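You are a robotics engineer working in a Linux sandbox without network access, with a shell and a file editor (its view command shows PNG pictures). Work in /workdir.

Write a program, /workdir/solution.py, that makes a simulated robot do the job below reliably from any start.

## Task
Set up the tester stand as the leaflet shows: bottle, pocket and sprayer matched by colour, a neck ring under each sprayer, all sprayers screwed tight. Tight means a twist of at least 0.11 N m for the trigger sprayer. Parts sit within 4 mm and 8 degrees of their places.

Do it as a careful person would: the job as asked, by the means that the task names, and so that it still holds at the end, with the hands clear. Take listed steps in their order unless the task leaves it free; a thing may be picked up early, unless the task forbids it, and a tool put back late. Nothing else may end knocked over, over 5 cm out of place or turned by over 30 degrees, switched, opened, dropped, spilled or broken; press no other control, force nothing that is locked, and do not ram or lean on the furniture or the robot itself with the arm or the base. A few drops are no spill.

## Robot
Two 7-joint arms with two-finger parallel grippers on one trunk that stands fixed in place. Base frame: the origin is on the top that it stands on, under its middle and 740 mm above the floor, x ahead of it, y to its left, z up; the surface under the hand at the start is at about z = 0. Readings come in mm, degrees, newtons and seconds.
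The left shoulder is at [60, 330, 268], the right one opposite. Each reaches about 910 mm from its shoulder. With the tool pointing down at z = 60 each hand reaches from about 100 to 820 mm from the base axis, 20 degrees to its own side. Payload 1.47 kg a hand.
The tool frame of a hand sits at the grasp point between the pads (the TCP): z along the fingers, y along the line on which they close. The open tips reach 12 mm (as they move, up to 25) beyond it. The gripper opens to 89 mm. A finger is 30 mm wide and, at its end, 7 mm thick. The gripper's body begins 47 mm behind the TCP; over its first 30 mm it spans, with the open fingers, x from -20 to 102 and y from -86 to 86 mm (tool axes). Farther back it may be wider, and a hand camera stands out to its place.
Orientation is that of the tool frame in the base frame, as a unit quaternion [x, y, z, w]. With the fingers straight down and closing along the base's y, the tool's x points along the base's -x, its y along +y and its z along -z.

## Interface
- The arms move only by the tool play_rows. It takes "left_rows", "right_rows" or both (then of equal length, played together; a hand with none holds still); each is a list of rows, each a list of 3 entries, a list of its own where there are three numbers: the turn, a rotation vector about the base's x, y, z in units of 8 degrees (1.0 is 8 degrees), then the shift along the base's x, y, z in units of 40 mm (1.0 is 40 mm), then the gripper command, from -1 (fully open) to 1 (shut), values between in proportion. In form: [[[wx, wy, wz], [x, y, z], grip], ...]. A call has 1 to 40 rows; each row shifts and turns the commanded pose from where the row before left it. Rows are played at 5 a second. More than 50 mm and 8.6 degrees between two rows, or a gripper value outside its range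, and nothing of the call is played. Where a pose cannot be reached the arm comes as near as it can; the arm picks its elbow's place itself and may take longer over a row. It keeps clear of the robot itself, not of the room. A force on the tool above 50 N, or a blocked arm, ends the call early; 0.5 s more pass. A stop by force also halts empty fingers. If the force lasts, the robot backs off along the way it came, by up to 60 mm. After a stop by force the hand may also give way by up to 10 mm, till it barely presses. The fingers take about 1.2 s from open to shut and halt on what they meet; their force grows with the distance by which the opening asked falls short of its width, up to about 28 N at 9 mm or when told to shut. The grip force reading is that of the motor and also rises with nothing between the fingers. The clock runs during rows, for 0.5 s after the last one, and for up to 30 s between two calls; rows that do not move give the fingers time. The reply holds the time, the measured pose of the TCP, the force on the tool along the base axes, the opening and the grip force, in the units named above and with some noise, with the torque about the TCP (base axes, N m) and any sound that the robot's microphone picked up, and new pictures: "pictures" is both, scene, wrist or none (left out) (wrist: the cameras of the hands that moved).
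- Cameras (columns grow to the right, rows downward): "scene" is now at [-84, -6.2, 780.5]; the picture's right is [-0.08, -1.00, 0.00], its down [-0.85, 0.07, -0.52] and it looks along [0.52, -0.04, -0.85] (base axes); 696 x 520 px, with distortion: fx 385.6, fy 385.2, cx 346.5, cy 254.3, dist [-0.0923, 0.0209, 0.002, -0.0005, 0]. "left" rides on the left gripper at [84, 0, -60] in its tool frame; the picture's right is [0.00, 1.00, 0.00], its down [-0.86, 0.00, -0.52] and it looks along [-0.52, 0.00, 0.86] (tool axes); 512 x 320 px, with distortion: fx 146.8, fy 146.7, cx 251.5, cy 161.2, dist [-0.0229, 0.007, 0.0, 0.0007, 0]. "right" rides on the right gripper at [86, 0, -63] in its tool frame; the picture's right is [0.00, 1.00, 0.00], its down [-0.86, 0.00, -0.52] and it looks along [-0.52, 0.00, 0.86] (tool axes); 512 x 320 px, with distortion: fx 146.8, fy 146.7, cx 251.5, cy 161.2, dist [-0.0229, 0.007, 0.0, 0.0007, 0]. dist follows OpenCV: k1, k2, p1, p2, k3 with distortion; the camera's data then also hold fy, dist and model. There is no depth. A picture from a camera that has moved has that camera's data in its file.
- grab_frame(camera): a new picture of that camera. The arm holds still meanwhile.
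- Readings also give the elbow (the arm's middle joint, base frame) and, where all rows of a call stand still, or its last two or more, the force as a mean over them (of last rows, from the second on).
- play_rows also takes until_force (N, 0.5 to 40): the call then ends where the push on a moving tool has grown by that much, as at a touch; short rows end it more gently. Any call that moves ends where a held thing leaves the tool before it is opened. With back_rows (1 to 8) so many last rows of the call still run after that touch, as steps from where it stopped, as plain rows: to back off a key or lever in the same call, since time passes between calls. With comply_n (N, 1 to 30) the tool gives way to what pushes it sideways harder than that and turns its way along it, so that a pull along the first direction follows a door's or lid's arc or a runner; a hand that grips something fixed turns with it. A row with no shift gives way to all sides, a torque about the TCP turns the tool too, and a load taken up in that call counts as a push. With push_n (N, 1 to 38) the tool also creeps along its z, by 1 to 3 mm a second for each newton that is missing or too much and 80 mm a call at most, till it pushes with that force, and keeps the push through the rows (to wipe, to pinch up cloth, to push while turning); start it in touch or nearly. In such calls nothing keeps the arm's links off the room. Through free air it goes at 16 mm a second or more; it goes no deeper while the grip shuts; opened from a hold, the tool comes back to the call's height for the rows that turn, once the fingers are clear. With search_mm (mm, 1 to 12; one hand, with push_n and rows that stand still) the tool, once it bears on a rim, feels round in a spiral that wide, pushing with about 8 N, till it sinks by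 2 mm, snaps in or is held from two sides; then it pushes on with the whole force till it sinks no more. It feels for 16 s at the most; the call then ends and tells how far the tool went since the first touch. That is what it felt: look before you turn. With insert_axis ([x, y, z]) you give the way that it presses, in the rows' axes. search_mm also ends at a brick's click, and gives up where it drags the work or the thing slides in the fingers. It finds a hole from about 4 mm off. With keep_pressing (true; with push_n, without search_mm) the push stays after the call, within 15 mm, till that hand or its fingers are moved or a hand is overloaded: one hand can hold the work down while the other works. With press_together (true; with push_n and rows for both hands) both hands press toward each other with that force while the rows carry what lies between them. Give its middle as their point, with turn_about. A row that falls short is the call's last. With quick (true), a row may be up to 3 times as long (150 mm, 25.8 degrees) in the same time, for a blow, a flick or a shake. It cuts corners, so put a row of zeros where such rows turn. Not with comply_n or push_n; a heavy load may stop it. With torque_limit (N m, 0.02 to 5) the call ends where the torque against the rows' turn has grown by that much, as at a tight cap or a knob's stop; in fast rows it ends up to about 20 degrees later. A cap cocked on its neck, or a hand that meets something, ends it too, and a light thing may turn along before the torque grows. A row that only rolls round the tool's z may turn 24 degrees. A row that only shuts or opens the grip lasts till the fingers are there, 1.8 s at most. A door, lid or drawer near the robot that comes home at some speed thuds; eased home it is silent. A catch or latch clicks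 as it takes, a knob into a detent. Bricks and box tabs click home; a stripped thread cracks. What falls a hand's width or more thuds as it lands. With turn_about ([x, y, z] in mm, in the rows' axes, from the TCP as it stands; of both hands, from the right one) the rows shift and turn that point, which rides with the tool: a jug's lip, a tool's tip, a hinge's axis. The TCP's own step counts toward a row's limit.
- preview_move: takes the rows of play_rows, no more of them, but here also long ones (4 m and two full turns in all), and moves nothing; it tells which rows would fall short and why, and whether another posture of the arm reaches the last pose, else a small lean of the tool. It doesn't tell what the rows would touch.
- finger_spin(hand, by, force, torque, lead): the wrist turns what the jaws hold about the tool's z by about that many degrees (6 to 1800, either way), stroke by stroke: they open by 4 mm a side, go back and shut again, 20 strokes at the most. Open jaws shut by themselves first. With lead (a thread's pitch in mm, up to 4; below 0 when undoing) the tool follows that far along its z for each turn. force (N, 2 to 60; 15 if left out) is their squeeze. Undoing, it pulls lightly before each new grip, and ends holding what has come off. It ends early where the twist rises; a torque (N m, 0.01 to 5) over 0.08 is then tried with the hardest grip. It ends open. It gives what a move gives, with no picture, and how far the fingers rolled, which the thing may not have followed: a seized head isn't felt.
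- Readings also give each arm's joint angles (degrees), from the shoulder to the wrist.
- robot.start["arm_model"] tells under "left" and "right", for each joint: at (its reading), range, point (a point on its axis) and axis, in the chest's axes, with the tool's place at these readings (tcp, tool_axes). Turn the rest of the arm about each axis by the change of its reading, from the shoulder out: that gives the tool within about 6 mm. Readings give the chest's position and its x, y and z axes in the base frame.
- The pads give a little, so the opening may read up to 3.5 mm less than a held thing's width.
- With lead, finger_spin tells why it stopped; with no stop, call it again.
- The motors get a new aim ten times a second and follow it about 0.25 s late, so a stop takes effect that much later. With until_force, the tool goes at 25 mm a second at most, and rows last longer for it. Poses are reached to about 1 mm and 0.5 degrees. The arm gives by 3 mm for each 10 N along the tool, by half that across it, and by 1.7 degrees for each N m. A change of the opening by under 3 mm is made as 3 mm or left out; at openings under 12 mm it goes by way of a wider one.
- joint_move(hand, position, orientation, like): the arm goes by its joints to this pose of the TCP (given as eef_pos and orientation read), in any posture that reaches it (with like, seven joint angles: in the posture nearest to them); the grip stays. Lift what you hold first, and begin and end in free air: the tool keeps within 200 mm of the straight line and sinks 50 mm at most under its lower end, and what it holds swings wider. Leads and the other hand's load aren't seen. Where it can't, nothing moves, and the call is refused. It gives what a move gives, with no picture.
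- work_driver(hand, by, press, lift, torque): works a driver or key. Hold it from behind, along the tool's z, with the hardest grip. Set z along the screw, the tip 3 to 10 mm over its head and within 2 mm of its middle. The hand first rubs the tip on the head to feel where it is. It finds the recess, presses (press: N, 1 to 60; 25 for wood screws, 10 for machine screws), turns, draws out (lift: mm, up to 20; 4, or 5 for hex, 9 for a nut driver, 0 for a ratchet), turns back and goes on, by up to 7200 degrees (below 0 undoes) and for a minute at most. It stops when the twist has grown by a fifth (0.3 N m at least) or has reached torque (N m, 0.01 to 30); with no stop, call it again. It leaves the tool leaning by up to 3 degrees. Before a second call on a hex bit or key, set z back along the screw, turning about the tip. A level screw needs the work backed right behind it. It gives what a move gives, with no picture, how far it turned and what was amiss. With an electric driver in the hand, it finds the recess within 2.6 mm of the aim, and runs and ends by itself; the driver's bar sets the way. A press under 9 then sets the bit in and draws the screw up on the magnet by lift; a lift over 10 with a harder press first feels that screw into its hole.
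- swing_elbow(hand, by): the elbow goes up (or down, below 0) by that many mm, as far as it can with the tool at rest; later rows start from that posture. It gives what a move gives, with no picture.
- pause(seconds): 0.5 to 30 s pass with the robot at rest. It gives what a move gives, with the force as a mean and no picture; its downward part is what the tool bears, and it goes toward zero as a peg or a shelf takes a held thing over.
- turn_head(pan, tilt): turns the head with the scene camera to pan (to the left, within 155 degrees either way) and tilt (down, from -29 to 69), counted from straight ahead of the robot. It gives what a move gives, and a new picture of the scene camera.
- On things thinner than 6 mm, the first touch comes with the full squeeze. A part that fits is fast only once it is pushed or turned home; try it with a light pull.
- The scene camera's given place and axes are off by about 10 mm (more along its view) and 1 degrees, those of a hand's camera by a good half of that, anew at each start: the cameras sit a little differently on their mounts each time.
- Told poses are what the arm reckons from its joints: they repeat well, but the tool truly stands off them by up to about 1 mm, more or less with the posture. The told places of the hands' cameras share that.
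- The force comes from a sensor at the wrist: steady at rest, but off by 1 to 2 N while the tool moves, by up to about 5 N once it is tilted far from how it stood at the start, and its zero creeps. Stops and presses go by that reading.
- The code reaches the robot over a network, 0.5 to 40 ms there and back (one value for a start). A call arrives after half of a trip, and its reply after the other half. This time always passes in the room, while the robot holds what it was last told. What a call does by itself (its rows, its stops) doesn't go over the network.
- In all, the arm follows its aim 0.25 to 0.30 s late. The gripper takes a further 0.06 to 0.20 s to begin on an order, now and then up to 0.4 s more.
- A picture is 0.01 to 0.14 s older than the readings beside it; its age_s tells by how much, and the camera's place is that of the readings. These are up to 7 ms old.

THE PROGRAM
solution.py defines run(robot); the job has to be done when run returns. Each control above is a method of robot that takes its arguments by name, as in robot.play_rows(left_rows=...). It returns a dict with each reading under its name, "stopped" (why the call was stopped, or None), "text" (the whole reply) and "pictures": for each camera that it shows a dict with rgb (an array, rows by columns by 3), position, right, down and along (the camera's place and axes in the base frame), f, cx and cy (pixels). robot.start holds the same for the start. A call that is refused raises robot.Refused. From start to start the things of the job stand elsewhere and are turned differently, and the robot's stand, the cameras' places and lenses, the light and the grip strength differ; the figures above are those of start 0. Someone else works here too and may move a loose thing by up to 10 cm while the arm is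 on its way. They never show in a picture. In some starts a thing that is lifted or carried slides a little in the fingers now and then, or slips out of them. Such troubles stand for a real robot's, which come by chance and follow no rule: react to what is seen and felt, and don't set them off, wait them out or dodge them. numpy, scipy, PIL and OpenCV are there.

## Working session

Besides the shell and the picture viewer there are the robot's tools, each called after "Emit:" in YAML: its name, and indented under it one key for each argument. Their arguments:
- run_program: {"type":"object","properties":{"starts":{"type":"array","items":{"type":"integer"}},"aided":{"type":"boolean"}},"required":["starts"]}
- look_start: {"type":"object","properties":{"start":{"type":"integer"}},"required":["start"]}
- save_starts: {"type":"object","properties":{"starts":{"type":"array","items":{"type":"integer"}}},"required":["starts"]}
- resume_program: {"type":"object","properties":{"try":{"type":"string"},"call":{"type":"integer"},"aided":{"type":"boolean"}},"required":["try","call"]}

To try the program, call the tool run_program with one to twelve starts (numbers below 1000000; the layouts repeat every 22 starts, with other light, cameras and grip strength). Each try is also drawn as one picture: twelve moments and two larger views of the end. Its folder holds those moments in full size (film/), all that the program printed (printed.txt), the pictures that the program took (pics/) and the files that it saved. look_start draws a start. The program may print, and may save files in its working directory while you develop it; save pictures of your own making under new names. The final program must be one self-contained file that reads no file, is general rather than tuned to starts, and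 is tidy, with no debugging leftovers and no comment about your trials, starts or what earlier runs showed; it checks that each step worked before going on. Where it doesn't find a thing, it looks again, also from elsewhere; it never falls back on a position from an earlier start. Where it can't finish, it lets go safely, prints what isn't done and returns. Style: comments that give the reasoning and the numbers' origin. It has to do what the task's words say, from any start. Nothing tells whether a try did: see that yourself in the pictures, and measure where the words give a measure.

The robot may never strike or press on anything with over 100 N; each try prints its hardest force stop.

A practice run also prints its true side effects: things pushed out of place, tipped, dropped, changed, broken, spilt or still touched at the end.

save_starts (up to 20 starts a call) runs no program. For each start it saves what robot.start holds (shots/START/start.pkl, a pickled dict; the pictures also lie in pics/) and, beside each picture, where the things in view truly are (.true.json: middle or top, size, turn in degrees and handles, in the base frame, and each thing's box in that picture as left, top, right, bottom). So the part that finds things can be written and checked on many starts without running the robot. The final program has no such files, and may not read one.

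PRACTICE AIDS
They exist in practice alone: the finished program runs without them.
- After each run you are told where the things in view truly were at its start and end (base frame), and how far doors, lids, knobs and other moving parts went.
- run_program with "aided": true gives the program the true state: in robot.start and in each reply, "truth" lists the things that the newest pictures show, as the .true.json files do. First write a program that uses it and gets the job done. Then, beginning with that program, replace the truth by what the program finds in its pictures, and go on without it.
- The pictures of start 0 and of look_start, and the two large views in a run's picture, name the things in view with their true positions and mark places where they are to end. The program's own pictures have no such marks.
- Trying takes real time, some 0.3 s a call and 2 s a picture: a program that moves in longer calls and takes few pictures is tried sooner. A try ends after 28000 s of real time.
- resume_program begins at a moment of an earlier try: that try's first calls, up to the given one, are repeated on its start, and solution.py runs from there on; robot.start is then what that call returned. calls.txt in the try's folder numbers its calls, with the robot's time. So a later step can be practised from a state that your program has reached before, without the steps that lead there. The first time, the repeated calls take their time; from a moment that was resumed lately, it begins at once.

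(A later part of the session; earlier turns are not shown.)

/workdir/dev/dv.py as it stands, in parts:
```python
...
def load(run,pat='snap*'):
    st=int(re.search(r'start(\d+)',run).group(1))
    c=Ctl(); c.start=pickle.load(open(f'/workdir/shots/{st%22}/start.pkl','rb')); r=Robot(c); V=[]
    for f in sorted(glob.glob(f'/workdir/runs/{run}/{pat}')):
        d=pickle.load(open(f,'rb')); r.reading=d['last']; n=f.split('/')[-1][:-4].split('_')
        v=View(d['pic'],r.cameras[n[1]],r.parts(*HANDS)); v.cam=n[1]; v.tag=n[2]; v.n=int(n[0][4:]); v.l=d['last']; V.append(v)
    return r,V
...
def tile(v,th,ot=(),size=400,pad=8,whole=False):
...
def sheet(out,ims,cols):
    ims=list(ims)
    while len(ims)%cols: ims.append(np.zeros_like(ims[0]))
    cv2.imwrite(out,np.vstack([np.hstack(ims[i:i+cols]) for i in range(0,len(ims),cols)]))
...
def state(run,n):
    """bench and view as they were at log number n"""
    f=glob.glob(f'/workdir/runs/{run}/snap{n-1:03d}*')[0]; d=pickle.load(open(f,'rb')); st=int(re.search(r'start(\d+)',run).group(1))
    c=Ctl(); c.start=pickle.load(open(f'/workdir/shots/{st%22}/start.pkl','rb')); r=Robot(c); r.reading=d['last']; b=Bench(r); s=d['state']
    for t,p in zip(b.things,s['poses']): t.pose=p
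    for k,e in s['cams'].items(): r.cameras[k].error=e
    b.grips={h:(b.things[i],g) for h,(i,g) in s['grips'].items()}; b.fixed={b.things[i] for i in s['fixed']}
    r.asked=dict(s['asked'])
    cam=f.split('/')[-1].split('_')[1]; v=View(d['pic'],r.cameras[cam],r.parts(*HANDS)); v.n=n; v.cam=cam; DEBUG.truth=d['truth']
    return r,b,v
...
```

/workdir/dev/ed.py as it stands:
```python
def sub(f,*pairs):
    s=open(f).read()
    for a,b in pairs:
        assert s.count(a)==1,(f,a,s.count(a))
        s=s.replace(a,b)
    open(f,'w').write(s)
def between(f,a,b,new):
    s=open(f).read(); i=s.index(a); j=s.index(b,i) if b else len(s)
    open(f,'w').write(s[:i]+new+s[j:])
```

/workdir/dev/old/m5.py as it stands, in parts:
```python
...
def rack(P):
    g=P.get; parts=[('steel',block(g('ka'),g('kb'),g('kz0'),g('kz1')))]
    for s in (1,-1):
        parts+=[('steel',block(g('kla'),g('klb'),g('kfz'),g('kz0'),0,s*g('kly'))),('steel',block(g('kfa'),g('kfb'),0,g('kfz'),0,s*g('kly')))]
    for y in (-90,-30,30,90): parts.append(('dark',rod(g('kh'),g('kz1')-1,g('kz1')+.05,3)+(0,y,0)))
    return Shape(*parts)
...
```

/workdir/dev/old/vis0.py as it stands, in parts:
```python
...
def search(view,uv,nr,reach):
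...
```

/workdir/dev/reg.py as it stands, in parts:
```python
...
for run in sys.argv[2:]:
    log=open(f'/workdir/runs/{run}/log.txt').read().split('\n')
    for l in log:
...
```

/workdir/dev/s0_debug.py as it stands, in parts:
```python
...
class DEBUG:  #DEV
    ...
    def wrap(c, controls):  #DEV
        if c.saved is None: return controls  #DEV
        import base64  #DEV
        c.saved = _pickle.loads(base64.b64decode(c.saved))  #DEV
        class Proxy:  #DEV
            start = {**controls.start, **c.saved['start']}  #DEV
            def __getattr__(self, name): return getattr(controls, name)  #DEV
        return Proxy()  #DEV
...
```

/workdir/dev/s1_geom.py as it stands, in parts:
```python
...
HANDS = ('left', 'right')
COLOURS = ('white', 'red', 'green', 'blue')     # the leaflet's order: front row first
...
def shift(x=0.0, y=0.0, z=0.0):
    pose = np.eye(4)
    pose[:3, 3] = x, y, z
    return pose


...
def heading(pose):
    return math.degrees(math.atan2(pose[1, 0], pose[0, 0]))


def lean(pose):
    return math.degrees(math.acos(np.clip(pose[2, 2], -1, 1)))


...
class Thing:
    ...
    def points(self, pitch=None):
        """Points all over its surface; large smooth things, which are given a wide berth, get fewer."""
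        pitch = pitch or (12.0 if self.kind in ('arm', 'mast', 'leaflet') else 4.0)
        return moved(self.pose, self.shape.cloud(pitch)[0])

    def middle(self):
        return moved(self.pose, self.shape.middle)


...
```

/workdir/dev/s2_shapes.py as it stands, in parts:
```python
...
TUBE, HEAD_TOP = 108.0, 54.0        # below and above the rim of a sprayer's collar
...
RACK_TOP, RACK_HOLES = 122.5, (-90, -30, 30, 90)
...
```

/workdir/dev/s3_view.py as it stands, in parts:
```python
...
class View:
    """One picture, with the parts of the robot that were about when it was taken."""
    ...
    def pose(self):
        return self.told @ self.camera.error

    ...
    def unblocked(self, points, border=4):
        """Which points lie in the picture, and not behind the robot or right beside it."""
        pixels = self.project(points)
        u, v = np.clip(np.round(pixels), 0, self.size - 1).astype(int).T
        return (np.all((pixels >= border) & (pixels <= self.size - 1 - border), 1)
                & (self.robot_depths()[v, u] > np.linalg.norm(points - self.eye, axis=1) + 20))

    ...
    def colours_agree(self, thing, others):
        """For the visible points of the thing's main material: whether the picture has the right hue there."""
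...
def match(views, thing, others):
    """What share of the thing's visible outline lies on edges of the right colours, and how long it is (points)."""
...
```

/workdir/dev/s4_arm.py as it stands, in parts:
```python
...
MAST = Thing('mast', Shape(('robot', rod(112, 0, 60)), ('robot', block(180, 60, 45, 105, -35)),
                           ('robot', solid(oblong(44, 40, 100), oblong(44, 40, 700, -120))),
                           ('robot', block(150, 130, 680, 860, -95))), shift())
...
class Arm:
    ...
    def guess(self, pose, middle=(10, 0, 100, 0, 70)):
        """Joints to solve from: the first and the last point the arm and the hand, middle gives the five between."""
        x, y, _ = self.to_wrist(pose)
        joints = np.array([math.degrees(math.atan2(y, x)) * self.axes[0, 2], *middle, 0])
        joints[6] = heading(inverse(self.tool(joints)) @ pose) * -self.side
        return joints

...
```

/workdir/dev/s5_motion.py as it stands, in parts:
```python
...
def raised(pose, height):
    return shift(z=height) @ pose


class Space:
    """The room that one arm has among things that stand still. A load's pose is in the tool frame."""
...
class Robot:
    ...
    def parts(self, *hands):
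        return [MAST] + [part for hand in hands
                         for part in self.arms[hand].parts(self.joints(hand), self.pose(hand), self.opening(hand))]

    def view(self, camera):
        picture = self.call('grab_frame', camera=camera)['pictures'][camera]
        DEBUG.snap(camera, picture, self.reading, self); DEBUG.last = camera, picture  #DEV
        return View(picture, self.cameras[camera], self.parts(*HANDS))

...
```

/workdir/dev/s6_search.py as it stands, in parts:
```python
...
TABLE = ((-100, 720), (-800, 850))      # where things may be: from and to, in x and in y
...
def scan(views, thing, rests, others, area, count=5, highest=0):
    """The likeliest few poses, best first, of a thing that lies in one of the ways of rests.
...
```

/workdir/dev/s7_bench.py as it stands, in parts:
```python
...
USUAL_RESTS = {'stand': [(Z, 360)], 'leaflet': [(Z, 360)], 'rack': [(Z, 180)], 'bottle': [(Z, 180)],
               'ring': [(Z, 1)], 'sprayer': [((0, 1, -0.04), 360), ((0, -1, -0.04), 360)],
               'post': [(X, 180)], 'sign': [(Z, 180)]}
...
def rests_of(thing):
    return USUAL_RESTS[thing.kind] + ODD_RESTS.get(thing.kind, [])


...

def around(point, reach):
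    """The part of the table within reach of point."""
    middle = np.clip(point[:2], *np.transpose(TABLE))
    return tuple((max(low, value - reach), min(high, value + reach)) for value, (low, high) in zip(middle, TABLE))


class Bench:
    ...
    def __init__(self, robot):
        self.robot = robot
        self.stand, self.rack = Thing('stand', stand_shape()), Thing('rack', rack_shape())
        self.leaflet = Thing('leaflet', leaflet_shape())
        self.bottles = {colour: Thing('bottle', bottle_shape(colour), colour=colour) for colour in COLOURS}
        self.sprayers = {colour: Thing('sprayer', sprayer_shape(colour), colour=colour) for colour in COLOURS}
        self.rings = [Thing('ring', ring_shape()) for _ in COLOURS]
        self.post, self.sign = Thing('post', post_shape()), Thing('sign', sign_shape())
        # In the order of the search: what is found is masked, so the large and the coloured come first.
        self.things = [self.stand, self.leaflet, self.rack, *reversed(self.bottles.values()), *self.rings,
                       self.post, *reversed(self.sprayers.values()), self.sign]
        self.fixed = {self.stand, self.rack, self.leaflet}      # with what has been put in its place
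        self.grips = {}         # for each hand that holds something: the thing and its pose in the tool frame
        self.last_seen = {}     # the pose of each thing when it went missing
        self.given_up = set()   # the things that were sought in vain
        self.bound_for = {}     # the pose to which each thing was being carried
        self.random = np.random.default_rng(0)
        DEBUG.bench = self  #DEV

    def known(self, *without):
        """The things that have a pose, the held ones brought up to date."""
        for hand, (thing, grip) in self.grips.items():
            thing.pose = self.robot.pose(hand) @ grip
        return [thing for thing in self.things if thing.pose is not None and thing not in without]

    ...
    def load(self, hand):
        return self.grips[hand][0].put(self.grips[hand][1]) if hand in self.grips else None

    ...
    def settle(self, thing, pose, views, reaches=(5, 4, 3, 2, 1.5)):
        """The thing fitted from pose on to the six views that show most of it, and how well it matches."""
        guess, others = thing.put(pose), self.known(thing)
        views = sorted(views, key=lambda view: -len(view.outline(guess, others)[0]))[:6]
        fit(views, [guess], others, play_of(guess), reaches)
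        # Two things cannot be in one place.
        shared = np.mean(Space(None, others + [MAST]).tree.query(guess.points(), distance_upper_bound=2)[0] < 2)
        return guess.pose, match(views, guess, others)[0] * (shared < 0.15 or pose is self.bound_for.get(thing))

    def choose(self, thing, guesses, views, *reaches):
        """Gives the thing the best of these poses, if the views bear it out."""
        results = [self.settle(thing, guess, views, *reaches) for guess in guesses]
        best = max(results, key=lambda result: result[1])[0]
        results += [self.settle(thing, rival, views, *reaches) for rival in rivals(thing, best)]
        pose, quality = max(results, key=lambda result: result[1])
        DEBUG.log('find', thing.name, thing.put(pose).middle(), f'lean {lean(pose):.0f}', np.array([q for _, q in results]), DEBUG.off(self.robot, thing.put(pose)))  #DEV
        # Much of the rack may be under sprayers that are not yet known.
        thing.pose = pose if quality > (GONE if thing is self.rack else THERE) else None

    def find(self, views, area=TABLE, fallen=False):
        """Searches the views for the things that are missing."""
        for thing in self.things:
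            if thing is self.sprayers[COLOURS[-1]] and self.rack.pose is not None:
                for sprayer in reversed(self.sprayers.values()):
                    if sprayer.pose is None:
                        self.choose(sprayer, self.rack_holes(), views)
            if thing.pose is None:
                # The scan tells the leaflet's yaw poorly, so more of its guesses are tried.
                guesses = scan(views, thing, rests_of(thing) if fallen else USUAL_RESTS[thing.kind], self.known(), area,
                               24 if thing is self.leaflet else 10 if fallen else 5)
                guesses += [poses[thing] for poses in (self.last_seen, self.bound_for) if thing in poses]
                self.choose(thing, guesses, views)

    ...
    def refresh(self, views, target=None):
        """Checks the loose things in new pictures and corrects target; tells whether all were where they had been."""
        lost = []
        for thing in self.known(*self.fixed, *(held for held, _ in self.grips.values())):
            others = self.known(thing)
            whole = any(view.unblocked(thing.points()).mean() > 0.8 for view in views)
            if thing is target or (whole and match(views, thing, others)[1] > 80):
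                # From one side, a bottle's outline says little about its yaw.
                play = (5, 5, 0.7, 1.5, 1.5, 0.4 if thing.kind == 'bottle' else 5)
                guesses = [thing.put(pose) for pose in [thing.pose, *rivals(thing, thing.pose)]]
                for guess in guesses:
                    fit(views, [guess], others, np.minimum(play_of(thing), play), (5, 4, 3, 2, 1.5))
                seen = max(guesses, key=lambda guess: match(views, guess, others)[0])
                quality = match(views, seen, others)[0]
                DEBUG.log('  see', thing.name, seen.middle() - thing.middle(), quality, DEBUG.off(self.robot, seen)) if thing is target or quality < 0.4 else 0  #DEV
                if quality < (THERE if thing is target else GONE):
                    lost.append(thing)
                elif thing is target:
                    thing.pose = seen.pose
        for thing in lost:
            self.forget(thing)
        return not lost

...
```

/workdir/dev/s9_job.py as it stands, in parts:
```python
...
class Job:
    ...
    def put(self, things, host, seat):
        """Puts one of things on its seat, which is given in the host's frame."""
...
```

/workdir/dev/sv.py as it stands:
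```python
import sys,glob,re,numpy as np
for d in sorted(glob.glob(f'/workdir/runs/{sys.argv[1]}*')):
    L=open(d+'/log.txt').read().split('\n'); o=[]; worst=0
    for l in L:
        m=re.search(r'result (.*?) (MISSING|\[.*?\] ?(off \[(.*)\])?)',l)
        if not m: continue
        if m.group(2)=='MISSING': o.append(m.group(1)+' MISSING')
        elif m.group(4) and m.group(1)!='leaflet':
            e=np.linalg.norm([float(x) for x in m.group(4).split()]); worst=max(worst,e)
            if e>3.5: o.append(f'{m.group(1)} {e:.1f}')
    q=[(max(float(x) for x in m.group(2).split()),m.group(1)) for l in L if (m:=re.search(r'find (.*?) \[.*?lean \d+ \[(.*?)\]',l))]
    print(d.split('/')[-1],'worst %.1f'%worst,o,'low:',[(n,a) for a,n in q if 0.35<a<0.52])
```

View /workdir/v/a.png

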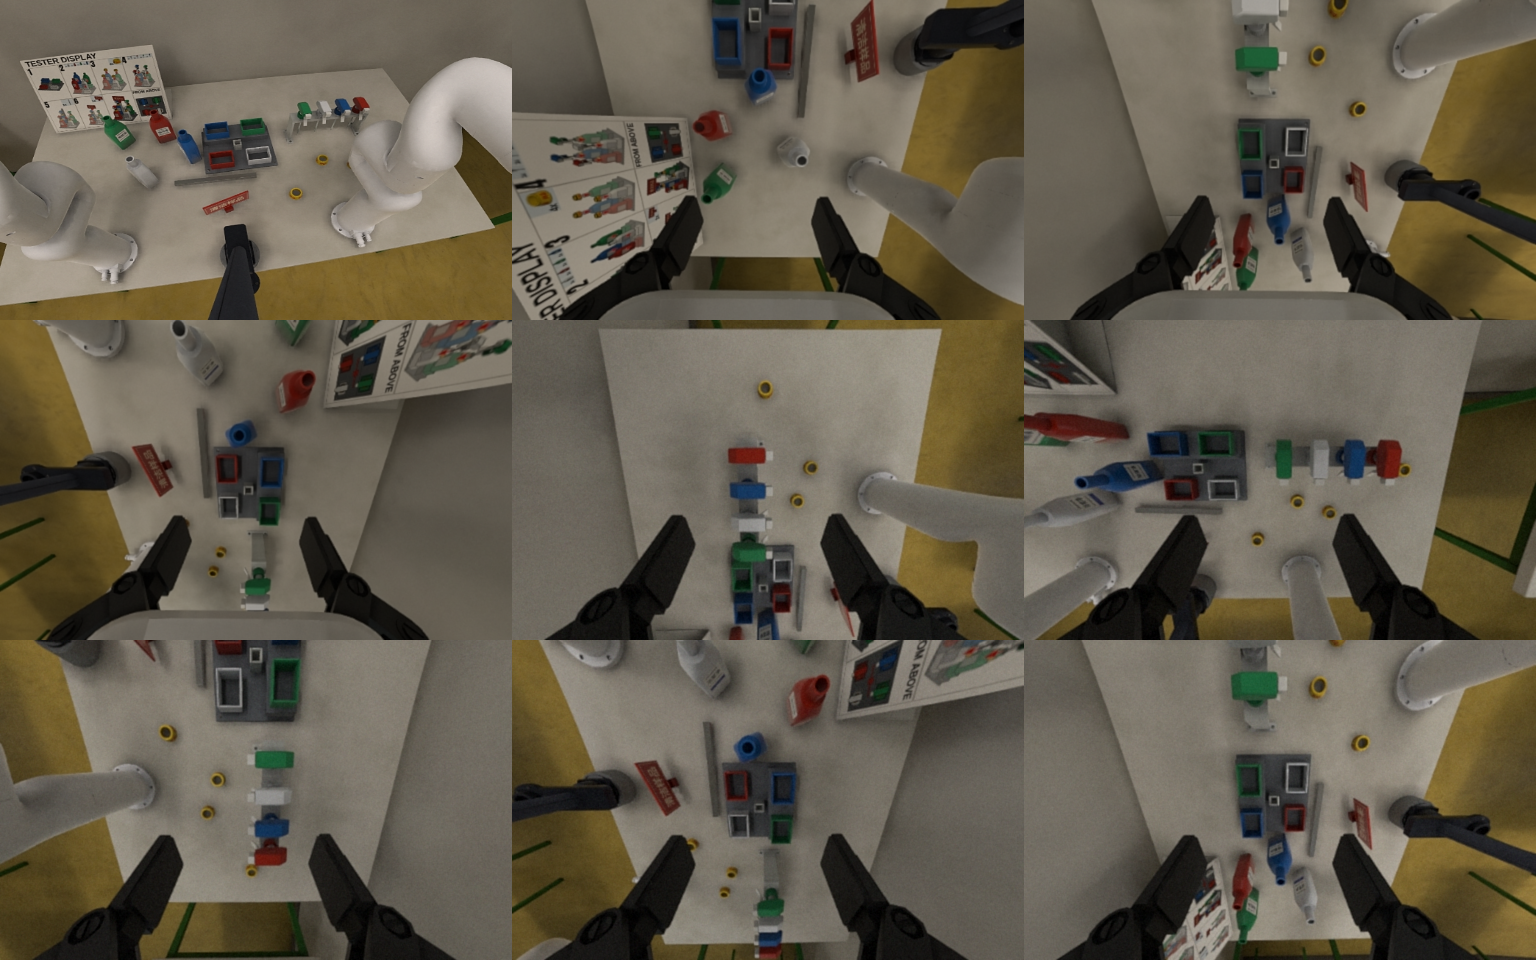

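```bash
cd /workdir/dev; export OMP_NUM_THREADS=1; python - <<'E'
from ed import *
sub('s7_bench.py',
('''        # Much of the rack may be under sprayers that are not yet known.
''','''        # Some of the rack may be under the white sprayer, which is not yet known.
'''),
('''    def find(self, views, area=TABLE, fallen=False):
        """Searches the views for the things that are missing."""
        for thing in self.things:
''','''    def racks_under_sprayers(self, views, area):
        """Sprayers that hang in the rack hide much of it. But the coloured ones are plain, and tell where it may be."""
        coloured = [self.sprayers[colour] for colour in COLOURS[1:]]
        for sprayer in coloured:
            if sprayer.pose is None:
                guesses = scan(views, sprayer, [(Z, 360)], self.known(), area, 4, RACK_TOP - TUBE)
                self.choose(sprayer, [raised(guess, RACK_TOP - guess[2, 3]) for guess in guesses], views)
        hanging = [sprayer.pose for sprayer in coloured if sprayer.pose is not None and lean(sprayer.pose) < 1]
        return [pose @ shift(0, -y, -RACK_TOP) for pose in hanging for y in RACK_HOLES]

    def find(self, views, area=TABLE, fallen=False):
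        """Searches the views for the things that are missing."""
        for thing in self.things:
'''),
('''                guesses = scan(views, thing, rests_of(thing) if fallen else USUAL_RESTS[thing.kind], self.known(), area,
                               24 if thing is self.leaflet else 10 if fallen else 5)
''','''                count = 24 if thing is self.leaflet else 10 if fallen else 5
                guesses = self.racks_under_sprayers(views, area) if thing is self.rack else []
                rests = rests_of(thing) if fallen else USUAL_RESTS[thing.kind]
                guesses += scan(views, thing, rests, self.known(), area, count)
'''))
E
cat > regs.py <<'E'
# the survey's search again, offline: regs.py RUN...
from dv import *
import sys,json
DEBUG.save=False
def rep(*a):
    if a[0]=='find': Q.setdefault(a[1],[]).append(a[4])
DEBUG.log=rep
for run in sys.argv[1:]:
    log=open(f'/workdir/runs/{run}/log.txt').read(); n=int(re.search(r'\[\s*(\d+)[^\n]*find leaflet',log).group(1)); st=int(re.search(r'start(\d+)',run).group(1))
    r,b,_=state(run,n+1); V=[]; T={}
    for k in range(n):
        f=glob.glob(f'/workdir/runs/{run}/snap{k:03d}*')[0]; d=pickle.load(open(f,'rb')); r.reading=d['last']; cam=f.split('/')[-1].split('_')[1]
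        V.append(View(d['pic'],r.cameras[cam],r.parts(*HANDS)))
        for x in d['truth']: T[x['name'],tuple(np.round(np.array(x['centre'])/3))]=x
    for t in b.things[1:]: t.pose=None
    Q={}; t0=time.time(); b.find(V[1:]+V[:1]); o=[]
    for t in b.things[3:]:
        tr=[np.array(x['centre']) for x in T.values() if t.kind in x['name']]
        if t.pose is None: o.append(t.name+' MISSING')
        elif tr and (e:=min(np.linalg.norm(t.middle()-p) for p in tr))>3.5: o.append(f'{t.name} {e:.1f}')
    low=[(k,round(float(max(q.max() for q in v)),2)) for k,v in Q.items() if max(q.max() for q in v)<0.55]
    hang=[round(float(Q[c+' sprayer'][0].max()),2) for c in COLOURS[1:]]
    print(run,'%.0fs'%(time.time()-t0),'rack',None if b.rack.pose is None else (b.rack.pose[:2,3].round(1).tolist(),round(wrap(heading(b.rack.pose),180),1)),round(float(Q['rack'][0].max()),2),'hang',hang,o,low,flush=True)
E
(python regs.py 038_start35 038_start26 038_start27 038_start28 038_start29 038_start30 & python regs.py 038_start31 038_start32 038_start34 038_start36 038_start37 038_start23; wait) 2>&1 | tail -20
```

```text
038_start35 45s rack ([429.9, -350.9], 0.2) 0.43 hang [0.35, 0.28, 0.64] ['ring MISSING'] [('rack', 0.43)]
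038_start31 55s rack ([430.0, -50.6], -0.0) 0.54 hang [0.26, 0.54, 0.28] [] [('green sprayer', 0.54), ('rack', 0.54)]
038_start26 56s rack ([429.8, -51.1], 0.1) 0.57 hang [0.26, 0.62, 0.62] ['red sprayer 4.3'] []
038_start32 55s rack ([380.6, -249.7], 0.0) 0.52 hang [0.25, 0.16, 0.61] [] [('rack', 0.52)]
038_start27 62s rack ([429.8, -250.5], -0.0) 0.53 hang [0.18, 0.58, 0.16] [] [('rack', 0.53)]
038_start34 53s rack ([429.4, -50.1], -0.0) 0.6 hang [0.27, 0.6, 0.62] [] []
038_start36 50s rack ([429.8, -149.5], -0.3) 0.46 hang [0.24, 0.31, 0.66] ['green bottle MISSING'] [('rack', 0.46), ('green bottle', 0.41)]
038_start28 55s rack ([378.4, -200.7], -0.3) 0.44 hang [0.35, 0.28, 0.56] [] [('rack', 0.44)]
038_start29 49s rack ([429.8, -348.7], 0.1) 0.6 hang [0.19, 0.16, 0.6] [] []
038_start37 56s rack ([380.0, -400.0], 0.0) 0.63 hang [0.23, 0.31, 0.3] [] []
038_start30 48s rack ([429.3, -350.3], -0.2) 0.56 hang [0.23, 0.12, 0.6] [] []
038_start23 63s rack ([429.7, -349.9], -0.1) 0.74 hang [0.32, 0.2, 0.21] [] []
```

```bash
cd /workdir/dev; export OMP_NUM_THREADS=1; python - <<'E'
from ed import *
sub('s7_bench.py',
("self.things = [self.stand, self.leaflet, self.rack, *reversed(self.bottles.values()), *self.rings,","self.things = [self.stand, self.leaflet, *reversed(self.bottles.values()), self.rack, *self.rings,"))
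sub('dv.py',("    for t,p in zip(b.things,s['poses']): t.pose=p\n    for k,e in s['cams'].items(): r.cameras[k].error=e\n    b.grips={h:(b.things[i],g) for h,(i,g) in s['grips'].items()}; b.fixed={b.things[i] for i in s['fixed']}",
"    th=b.things if int(run[:3])>38 else b.things[:2]+[b.rack]+b.things[2:6]+b.things[7:]\n    for t,p in zip(th,s['poses']): t.pose=p\n    for k,e in s['cams'].items(): r.cameras[k].error=e\n    b.grips={h:(th[i],g) for h,(i,g) in s['grips'].items()}; b.fixed={th[i] for i in s['fixed']}"))
sub('regs.py',("    for t in b.things[3:]:\n","    for t in b.things[2:]:\n"),("    if a[0]=='find': Q","    if os.environ.get('V') and re.search(os.environ['V'],a[1]): print(a[1],a[2],a[3],np.array2string(a[4],precision=2))\n    if a[0]=='find': Q"),("import sys,json","import sys,json,os"))
E
(V='ring|sprayer|rack' python regs.py 038_start35 > /tmp/a & V='green|red' python regs.py 038_start36 > /tmp/b; wait) 2>&1 | tail; cat /tmp/a /tmp/b | cut -c1-200
```

```text
red sprayer [ 420.7 -440.4   95.5] lean 0 [0.62 0.23 0.24 0.22]
green sprayer [ 426.  -253.6   95.5] lean 0 [0.26 0.28 0.18 0.25]
blue sprayer [ 420.8 -380.8   95.5] lean 0 [0.61 0.62 0.37 0.61]
rack [ 429.9 -355.    61.3] lean 0 [0.46 0.33 0.26 0.15 0.32 0.46 0.33 0.26 0.47 0.41 0.31 0.31 0.27]
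ring [ 178.7 -192.5    9. ] lean 0 [0.73]
ring [ 298.7 -311.2    9. ] lean 0 [0.71]
ring [ 263.7 -407.     9. ] lean 0 [0.68]
ring [ 390.5 -607.5    9. ] lean 0 [0.43]
green sprayer [ 420.4 -260.6   95.5] lean 0 [0.   0.   0.   0.   0.   0.   0.78 0.43]
white sprayer [ 421.2 -320.6   95.5] lean 0 [0.   0.   0.   0.   0.71 0.47 0.   0.  ]
038_start35 50s rack ([429.9, -355.0], 0.1) 0.47 hang [0.62, 0.28, 0.62] ['ring MISSING'] [('rack', 0.47)]
green bottle [384.9 590.2  79.8] lean 0 [0.34 0.36 0.41 0.41 0.2 ]
red bottle [515.1 331.3  79.8] lean 0 [0.7  0.71 0.51 0.71 0.52]
red sprayer [ 405.9 -119.6   95.5] lean 0 [0. 0. 0. 0.]
green sprayer [423.6 -55.3  95.5] lean 0 [0.27 0.24 0.2  0.31]
green sprayer [421.1 -60.4  95.5] lean 0 [0.   0.   0.   0.   0.   0.   0.73 0.37]
red sprayer [ 419.8 -235.9   95.5] lean 0 [0. 0. 0. 0. 0. 0. 0. 0.]
red sprayer [ 266.7 -349.    17. ] lean 92 [0.81 0.81 0.81 0.65 0.66]
038_start36 54s rack ([429.8, -149.5], -0.3) 0.46 hang [0.0, 0.31, 0.66] ['green bottle MISSING'] [('green bottle', 0.41), ('rack', 0.46)]
```

```bash
cd /workdir/dev; export OMP_NUM_THREADS=1; python - <<'E'
from dv import *
DEBUG.save=False; DEBUG.log=lambda *a:None
V=[]
for n in (52,53,54):
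    r,b,v=state('038_start35',n); V.append(v)
for v in V: v.camera=r.cameras[v.cam]
t=b.sprayers['red']; spot=np.array([330,600,20.])
G=scan(V,t,rests_of(t),b.known(),around(spot,350),10)
ims=[]
for g in G[:3]:
    p,q=b.settle(t,g,V); u=t.put(p); print(u.middle(),q,[match([v],u,b.known()) for v in V],[len(v.colours_agree(u,b.known())) for v in V])
    if q>0.3: ims=[tile(v,[u],b.known(),400,30) for v in V]
print(r.arms['left'].foot)
sheet('/workdir/v/a.png',ims,3)
E
```

```text
[  7.9 346.   17.4] 0.45142766545497454 [(0.0, 0), (0.0, 0), (0.45142766545497454, 28)] [0, 0, 0]
[  6.8 372.2  17.3] 0.0 [(0.0, 55), (0.03680943290848368, 9), (0.0, 55)] [0, 0, 5]
[ 12.7 351.1  17.4] 0.0 [(0.0, 0), (0.0, 0), (0.0, 32)] [0, 0, 6]
[ 59.8 330.    0. ]
```

View /workdir/v/a.png

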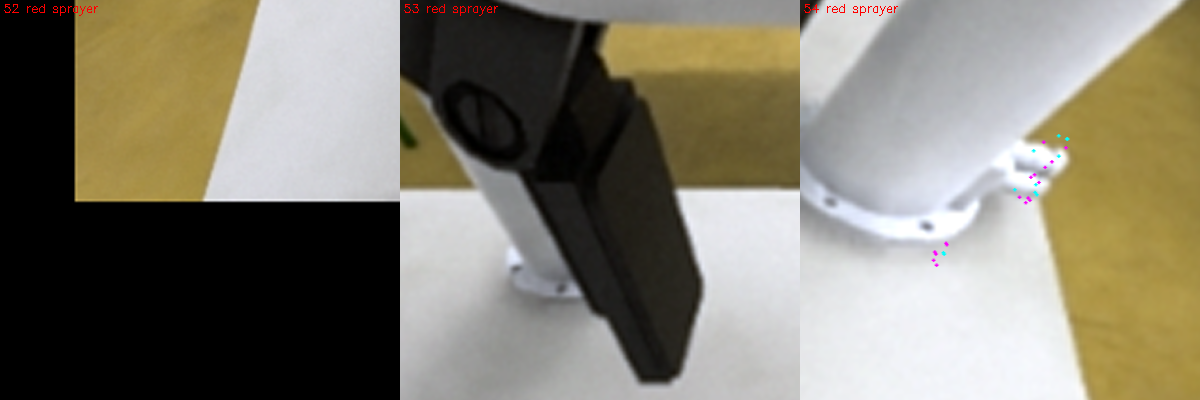

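```bash
cd /workdir/dev; export OMP_NUM_THREADS=1; python - <<'E'
from ed import *
sub('s7_bench.py',
('''        # Two things cannot be in one place.
        shared = np.mean(Space(None, others + [MAST]).tree.query(guess.points(), distance_upper_bound=2)[0] < 2)
        return guess.pose, match(views, guess, others)[0] * (shared < 0.15 or pose is self.bound_for.get(thing))
''','''        # Two things cannot be in one place, and a corner that peeps from behind the robot proves nothing.
        shared = np.mean(Space(None, others + [MAST]).tree.query(guess.points(), distance_upper_bound=2)[0] < 2)
        possible = shared < 0.15 or pose is self.bound_for.get(thing)
        return guess.pose, match(views, guess, others)[0] * possible * (in_sight(guess, views) > 0.4)
'''),
('''            whole = any(view.unblocked(thing.points()).mean() > 0.8 for view in views)
            if thing is target or (whole and match(views, thing, others)[1] > 80):
''','''            if thing is target or (in_sight(thing, views) > 0.8 and match(views, thing, others)[1] > 80):
'''),
('''def around(point, reach):
''','''def in_sight(thing, views):
    """The largest share of the thing that lies in one of the pictures and is not behind the robot."""
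    return max(view.unblocked(thing.points()).mean() for view in views)


def around(point, reach):
'''),
('''    def racks_under_sprayers(self, views, area):
        """Sprayers that hang in the rack hide much of it. But the coloured ones are plain, and tell where it may be."""
''','''    def find_full_rack(self, views, area):
        """Sprayers that hang in the rack hide much of it. But the coloured ones are plain, and tell where it is."""
'''),
('''        hanging = [sprayer.pose for sprayer in coloured if sprayer.pose is not None and lean(sprayer.pose) < 1]
        return [pose @ shift(0, -y, -RACK_TOP) for pose in hanging for y in RACK_HOLES]
''','''        if hanging := [sprayer.pose for sprayer in coloured if sprayer.pose is not None and lean(sprayer.pose) < 1]:
            self.choose(self.rack, [pose @ shift(0, -y, -RACK_TOP) for pose in hanging for y in RACK_HOLES], views)
'''),
('''        for thing in self.things:
            if thing is self.sprayers[COLOURS[-1]]''','''        for thing in self.things:
            if thing is self.rack and thing.pose is None:
                self.find_full_rack(views, area)
            if thing is self.sprayers[COLOURS[-1]]'''),
('''                count = 24 if thing is self.leaflet else 10 if fallen else 5
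                guesses = self.racks_under_sprayers(views, area) if thing is self.rack else []
                rests = rests_of(thing) if fallen else USUAL_RESTS[thing.kind]
                guesses += scan(views, thing, rests, self.known(), area, count)
''','''                guesses = scan(views, thing, rests_of(thing) if fallen else USUAL_RESTS[thing.kind], self.known(), area,
                               24 if thing is self.leaflet else 10 if fallen else 5)
'''))
sub('regs.py',("    hang=[","    Q['rack']=Q['rack'][-1:]\n    hang=["))
E
A="038_start35 038_start26 038_start27 038_start28 038_start29 038_start30 027_start12 027_start13 027_start9 028_start14 028_start15 028_start17 030_start20 021_start5"; B="038_start31 038_start32 038_start34 038_start36 038_start37 038_start23 034_start11 034_start18 034_start19 034_start21 036_start22 036_start25 036_start33 036_start38"
(timeout 570 python regs.py $A > /tmp/a & timeout 570 python regs.py $B > /tmp/b; wait) 2>&1 | tail; cat /tmp/a /tmp/b | cut -c1-200
```

```text
038_start35 51s rack ([429.6, -349.5], -0.1) 0.46 hang [0.62, 0.28, 0.62] ['ring MISSING'] [('rack', 0.46)]
038_start26 55s rack ([429.8, -51.1], 0.1) 0.57 hang [0.0, 0.62, 0.62] ['red sprayer 4.3'] []
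038_start27 61s rack ([429.9, -250.5], -0.2) 0.5 hang [0.0, 0.58, 0.0] [] [('rack', 0.5)]
038_start28 53s rack ([378.4, -200.7], -0.3) 0.44 hang [0.0, 0.28, 0.56] [] [('rack', 0.44)]
038_start29 50s rack ([429.8, -348.7], 0.1) 0.6 hang [0.19, 0.0, 0.6] [] []
038_start30 46s rack ([429.4, -350.5], -0.2) 0.55 hang [0.0, 0.0, 0.61] [] [('rack', 0.55)]
027_start12 48s rack ([429.8, -50.4], 0.0) 0.57 hang [0.0, 0.61, 0.65] [] []
027_start13 41s rack ([429.9, -353.3], 0.2) 0.57 hang [0.59, 0.58, 0.66] [] []
027_start9 55s rack ([429.4, -51.6], -0.2) 0.53 hang [0.0, 0.55, 0.0] [] [('rack', 0.53)]
028_start14 47s rack ([430.5, -148.6], -0.1) 0.46 hang [0.02, 0.27, 0.62] ['green bottle MISSING'] [('green bottle', 0.42), ('rack', 0.46)]
038_start31 61s rack ([430.1, -50.6], -0.2) 0.52 hang [0.0, 0.54, 0.0] [] [('green sprayer', 0.54), ('rack', 0.52)]
038_start32 54s rack ([380.5, -250.1], 0.0) 0.52 hang [0.0, 0.0, 0.61] [] [('rack', 0.52)]
038_start34 56s rack ([429.4, -50.1], -0.0) 0.6 hang [0.0, 0.6, 0.62] [] []
038_start36 52s rack ([429.7, -149.4], -0.3) 0.45 hang [0.0, 0.31, 0.66] ['green bottle MISSING'] [('green bottle', 0.41), ('rack', 0.45)]
038_start37 57s rack ([380.0, -400.0], 0.0) 0.63 hang [0.0, 0.0, 0.33] [] []
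038_start23 62s rack ([429.7, -349.9], -0.1) 0.74 hang [0.0, 0.0, 0.0] [] []
034_start11 62s rack ([329.0, -399.8], -0.1) 0.65 hang [0.0, 0.0, 0.31] [] []
034_start18 49s rack ([430.3, -348.6], -0.0) 0.61 hang [0.61, 0.0, 0.62] [] []
034_start19 56s rack ([379.0, -199.6], -0.1) 0.51 hang [0.0, 0.2, 0.55] ['green bottle MISSING'] [('green bottle', 0.31), ('rack', 0.51), ('sign', 0.51)]
034_start21 54s rack ([430.6, -351.3], -0.1) 0.67 hang [0.0, 0.0, 0.52] [] [('blue sprayer', 0.52)]
```

```bash
cd /workdir/dev; sed -i "/turn_head/d" s9_job.py; python build.py; echo "DEBUG.survey_only = True" >> ../solution.py
```

```text
2260 lines
```

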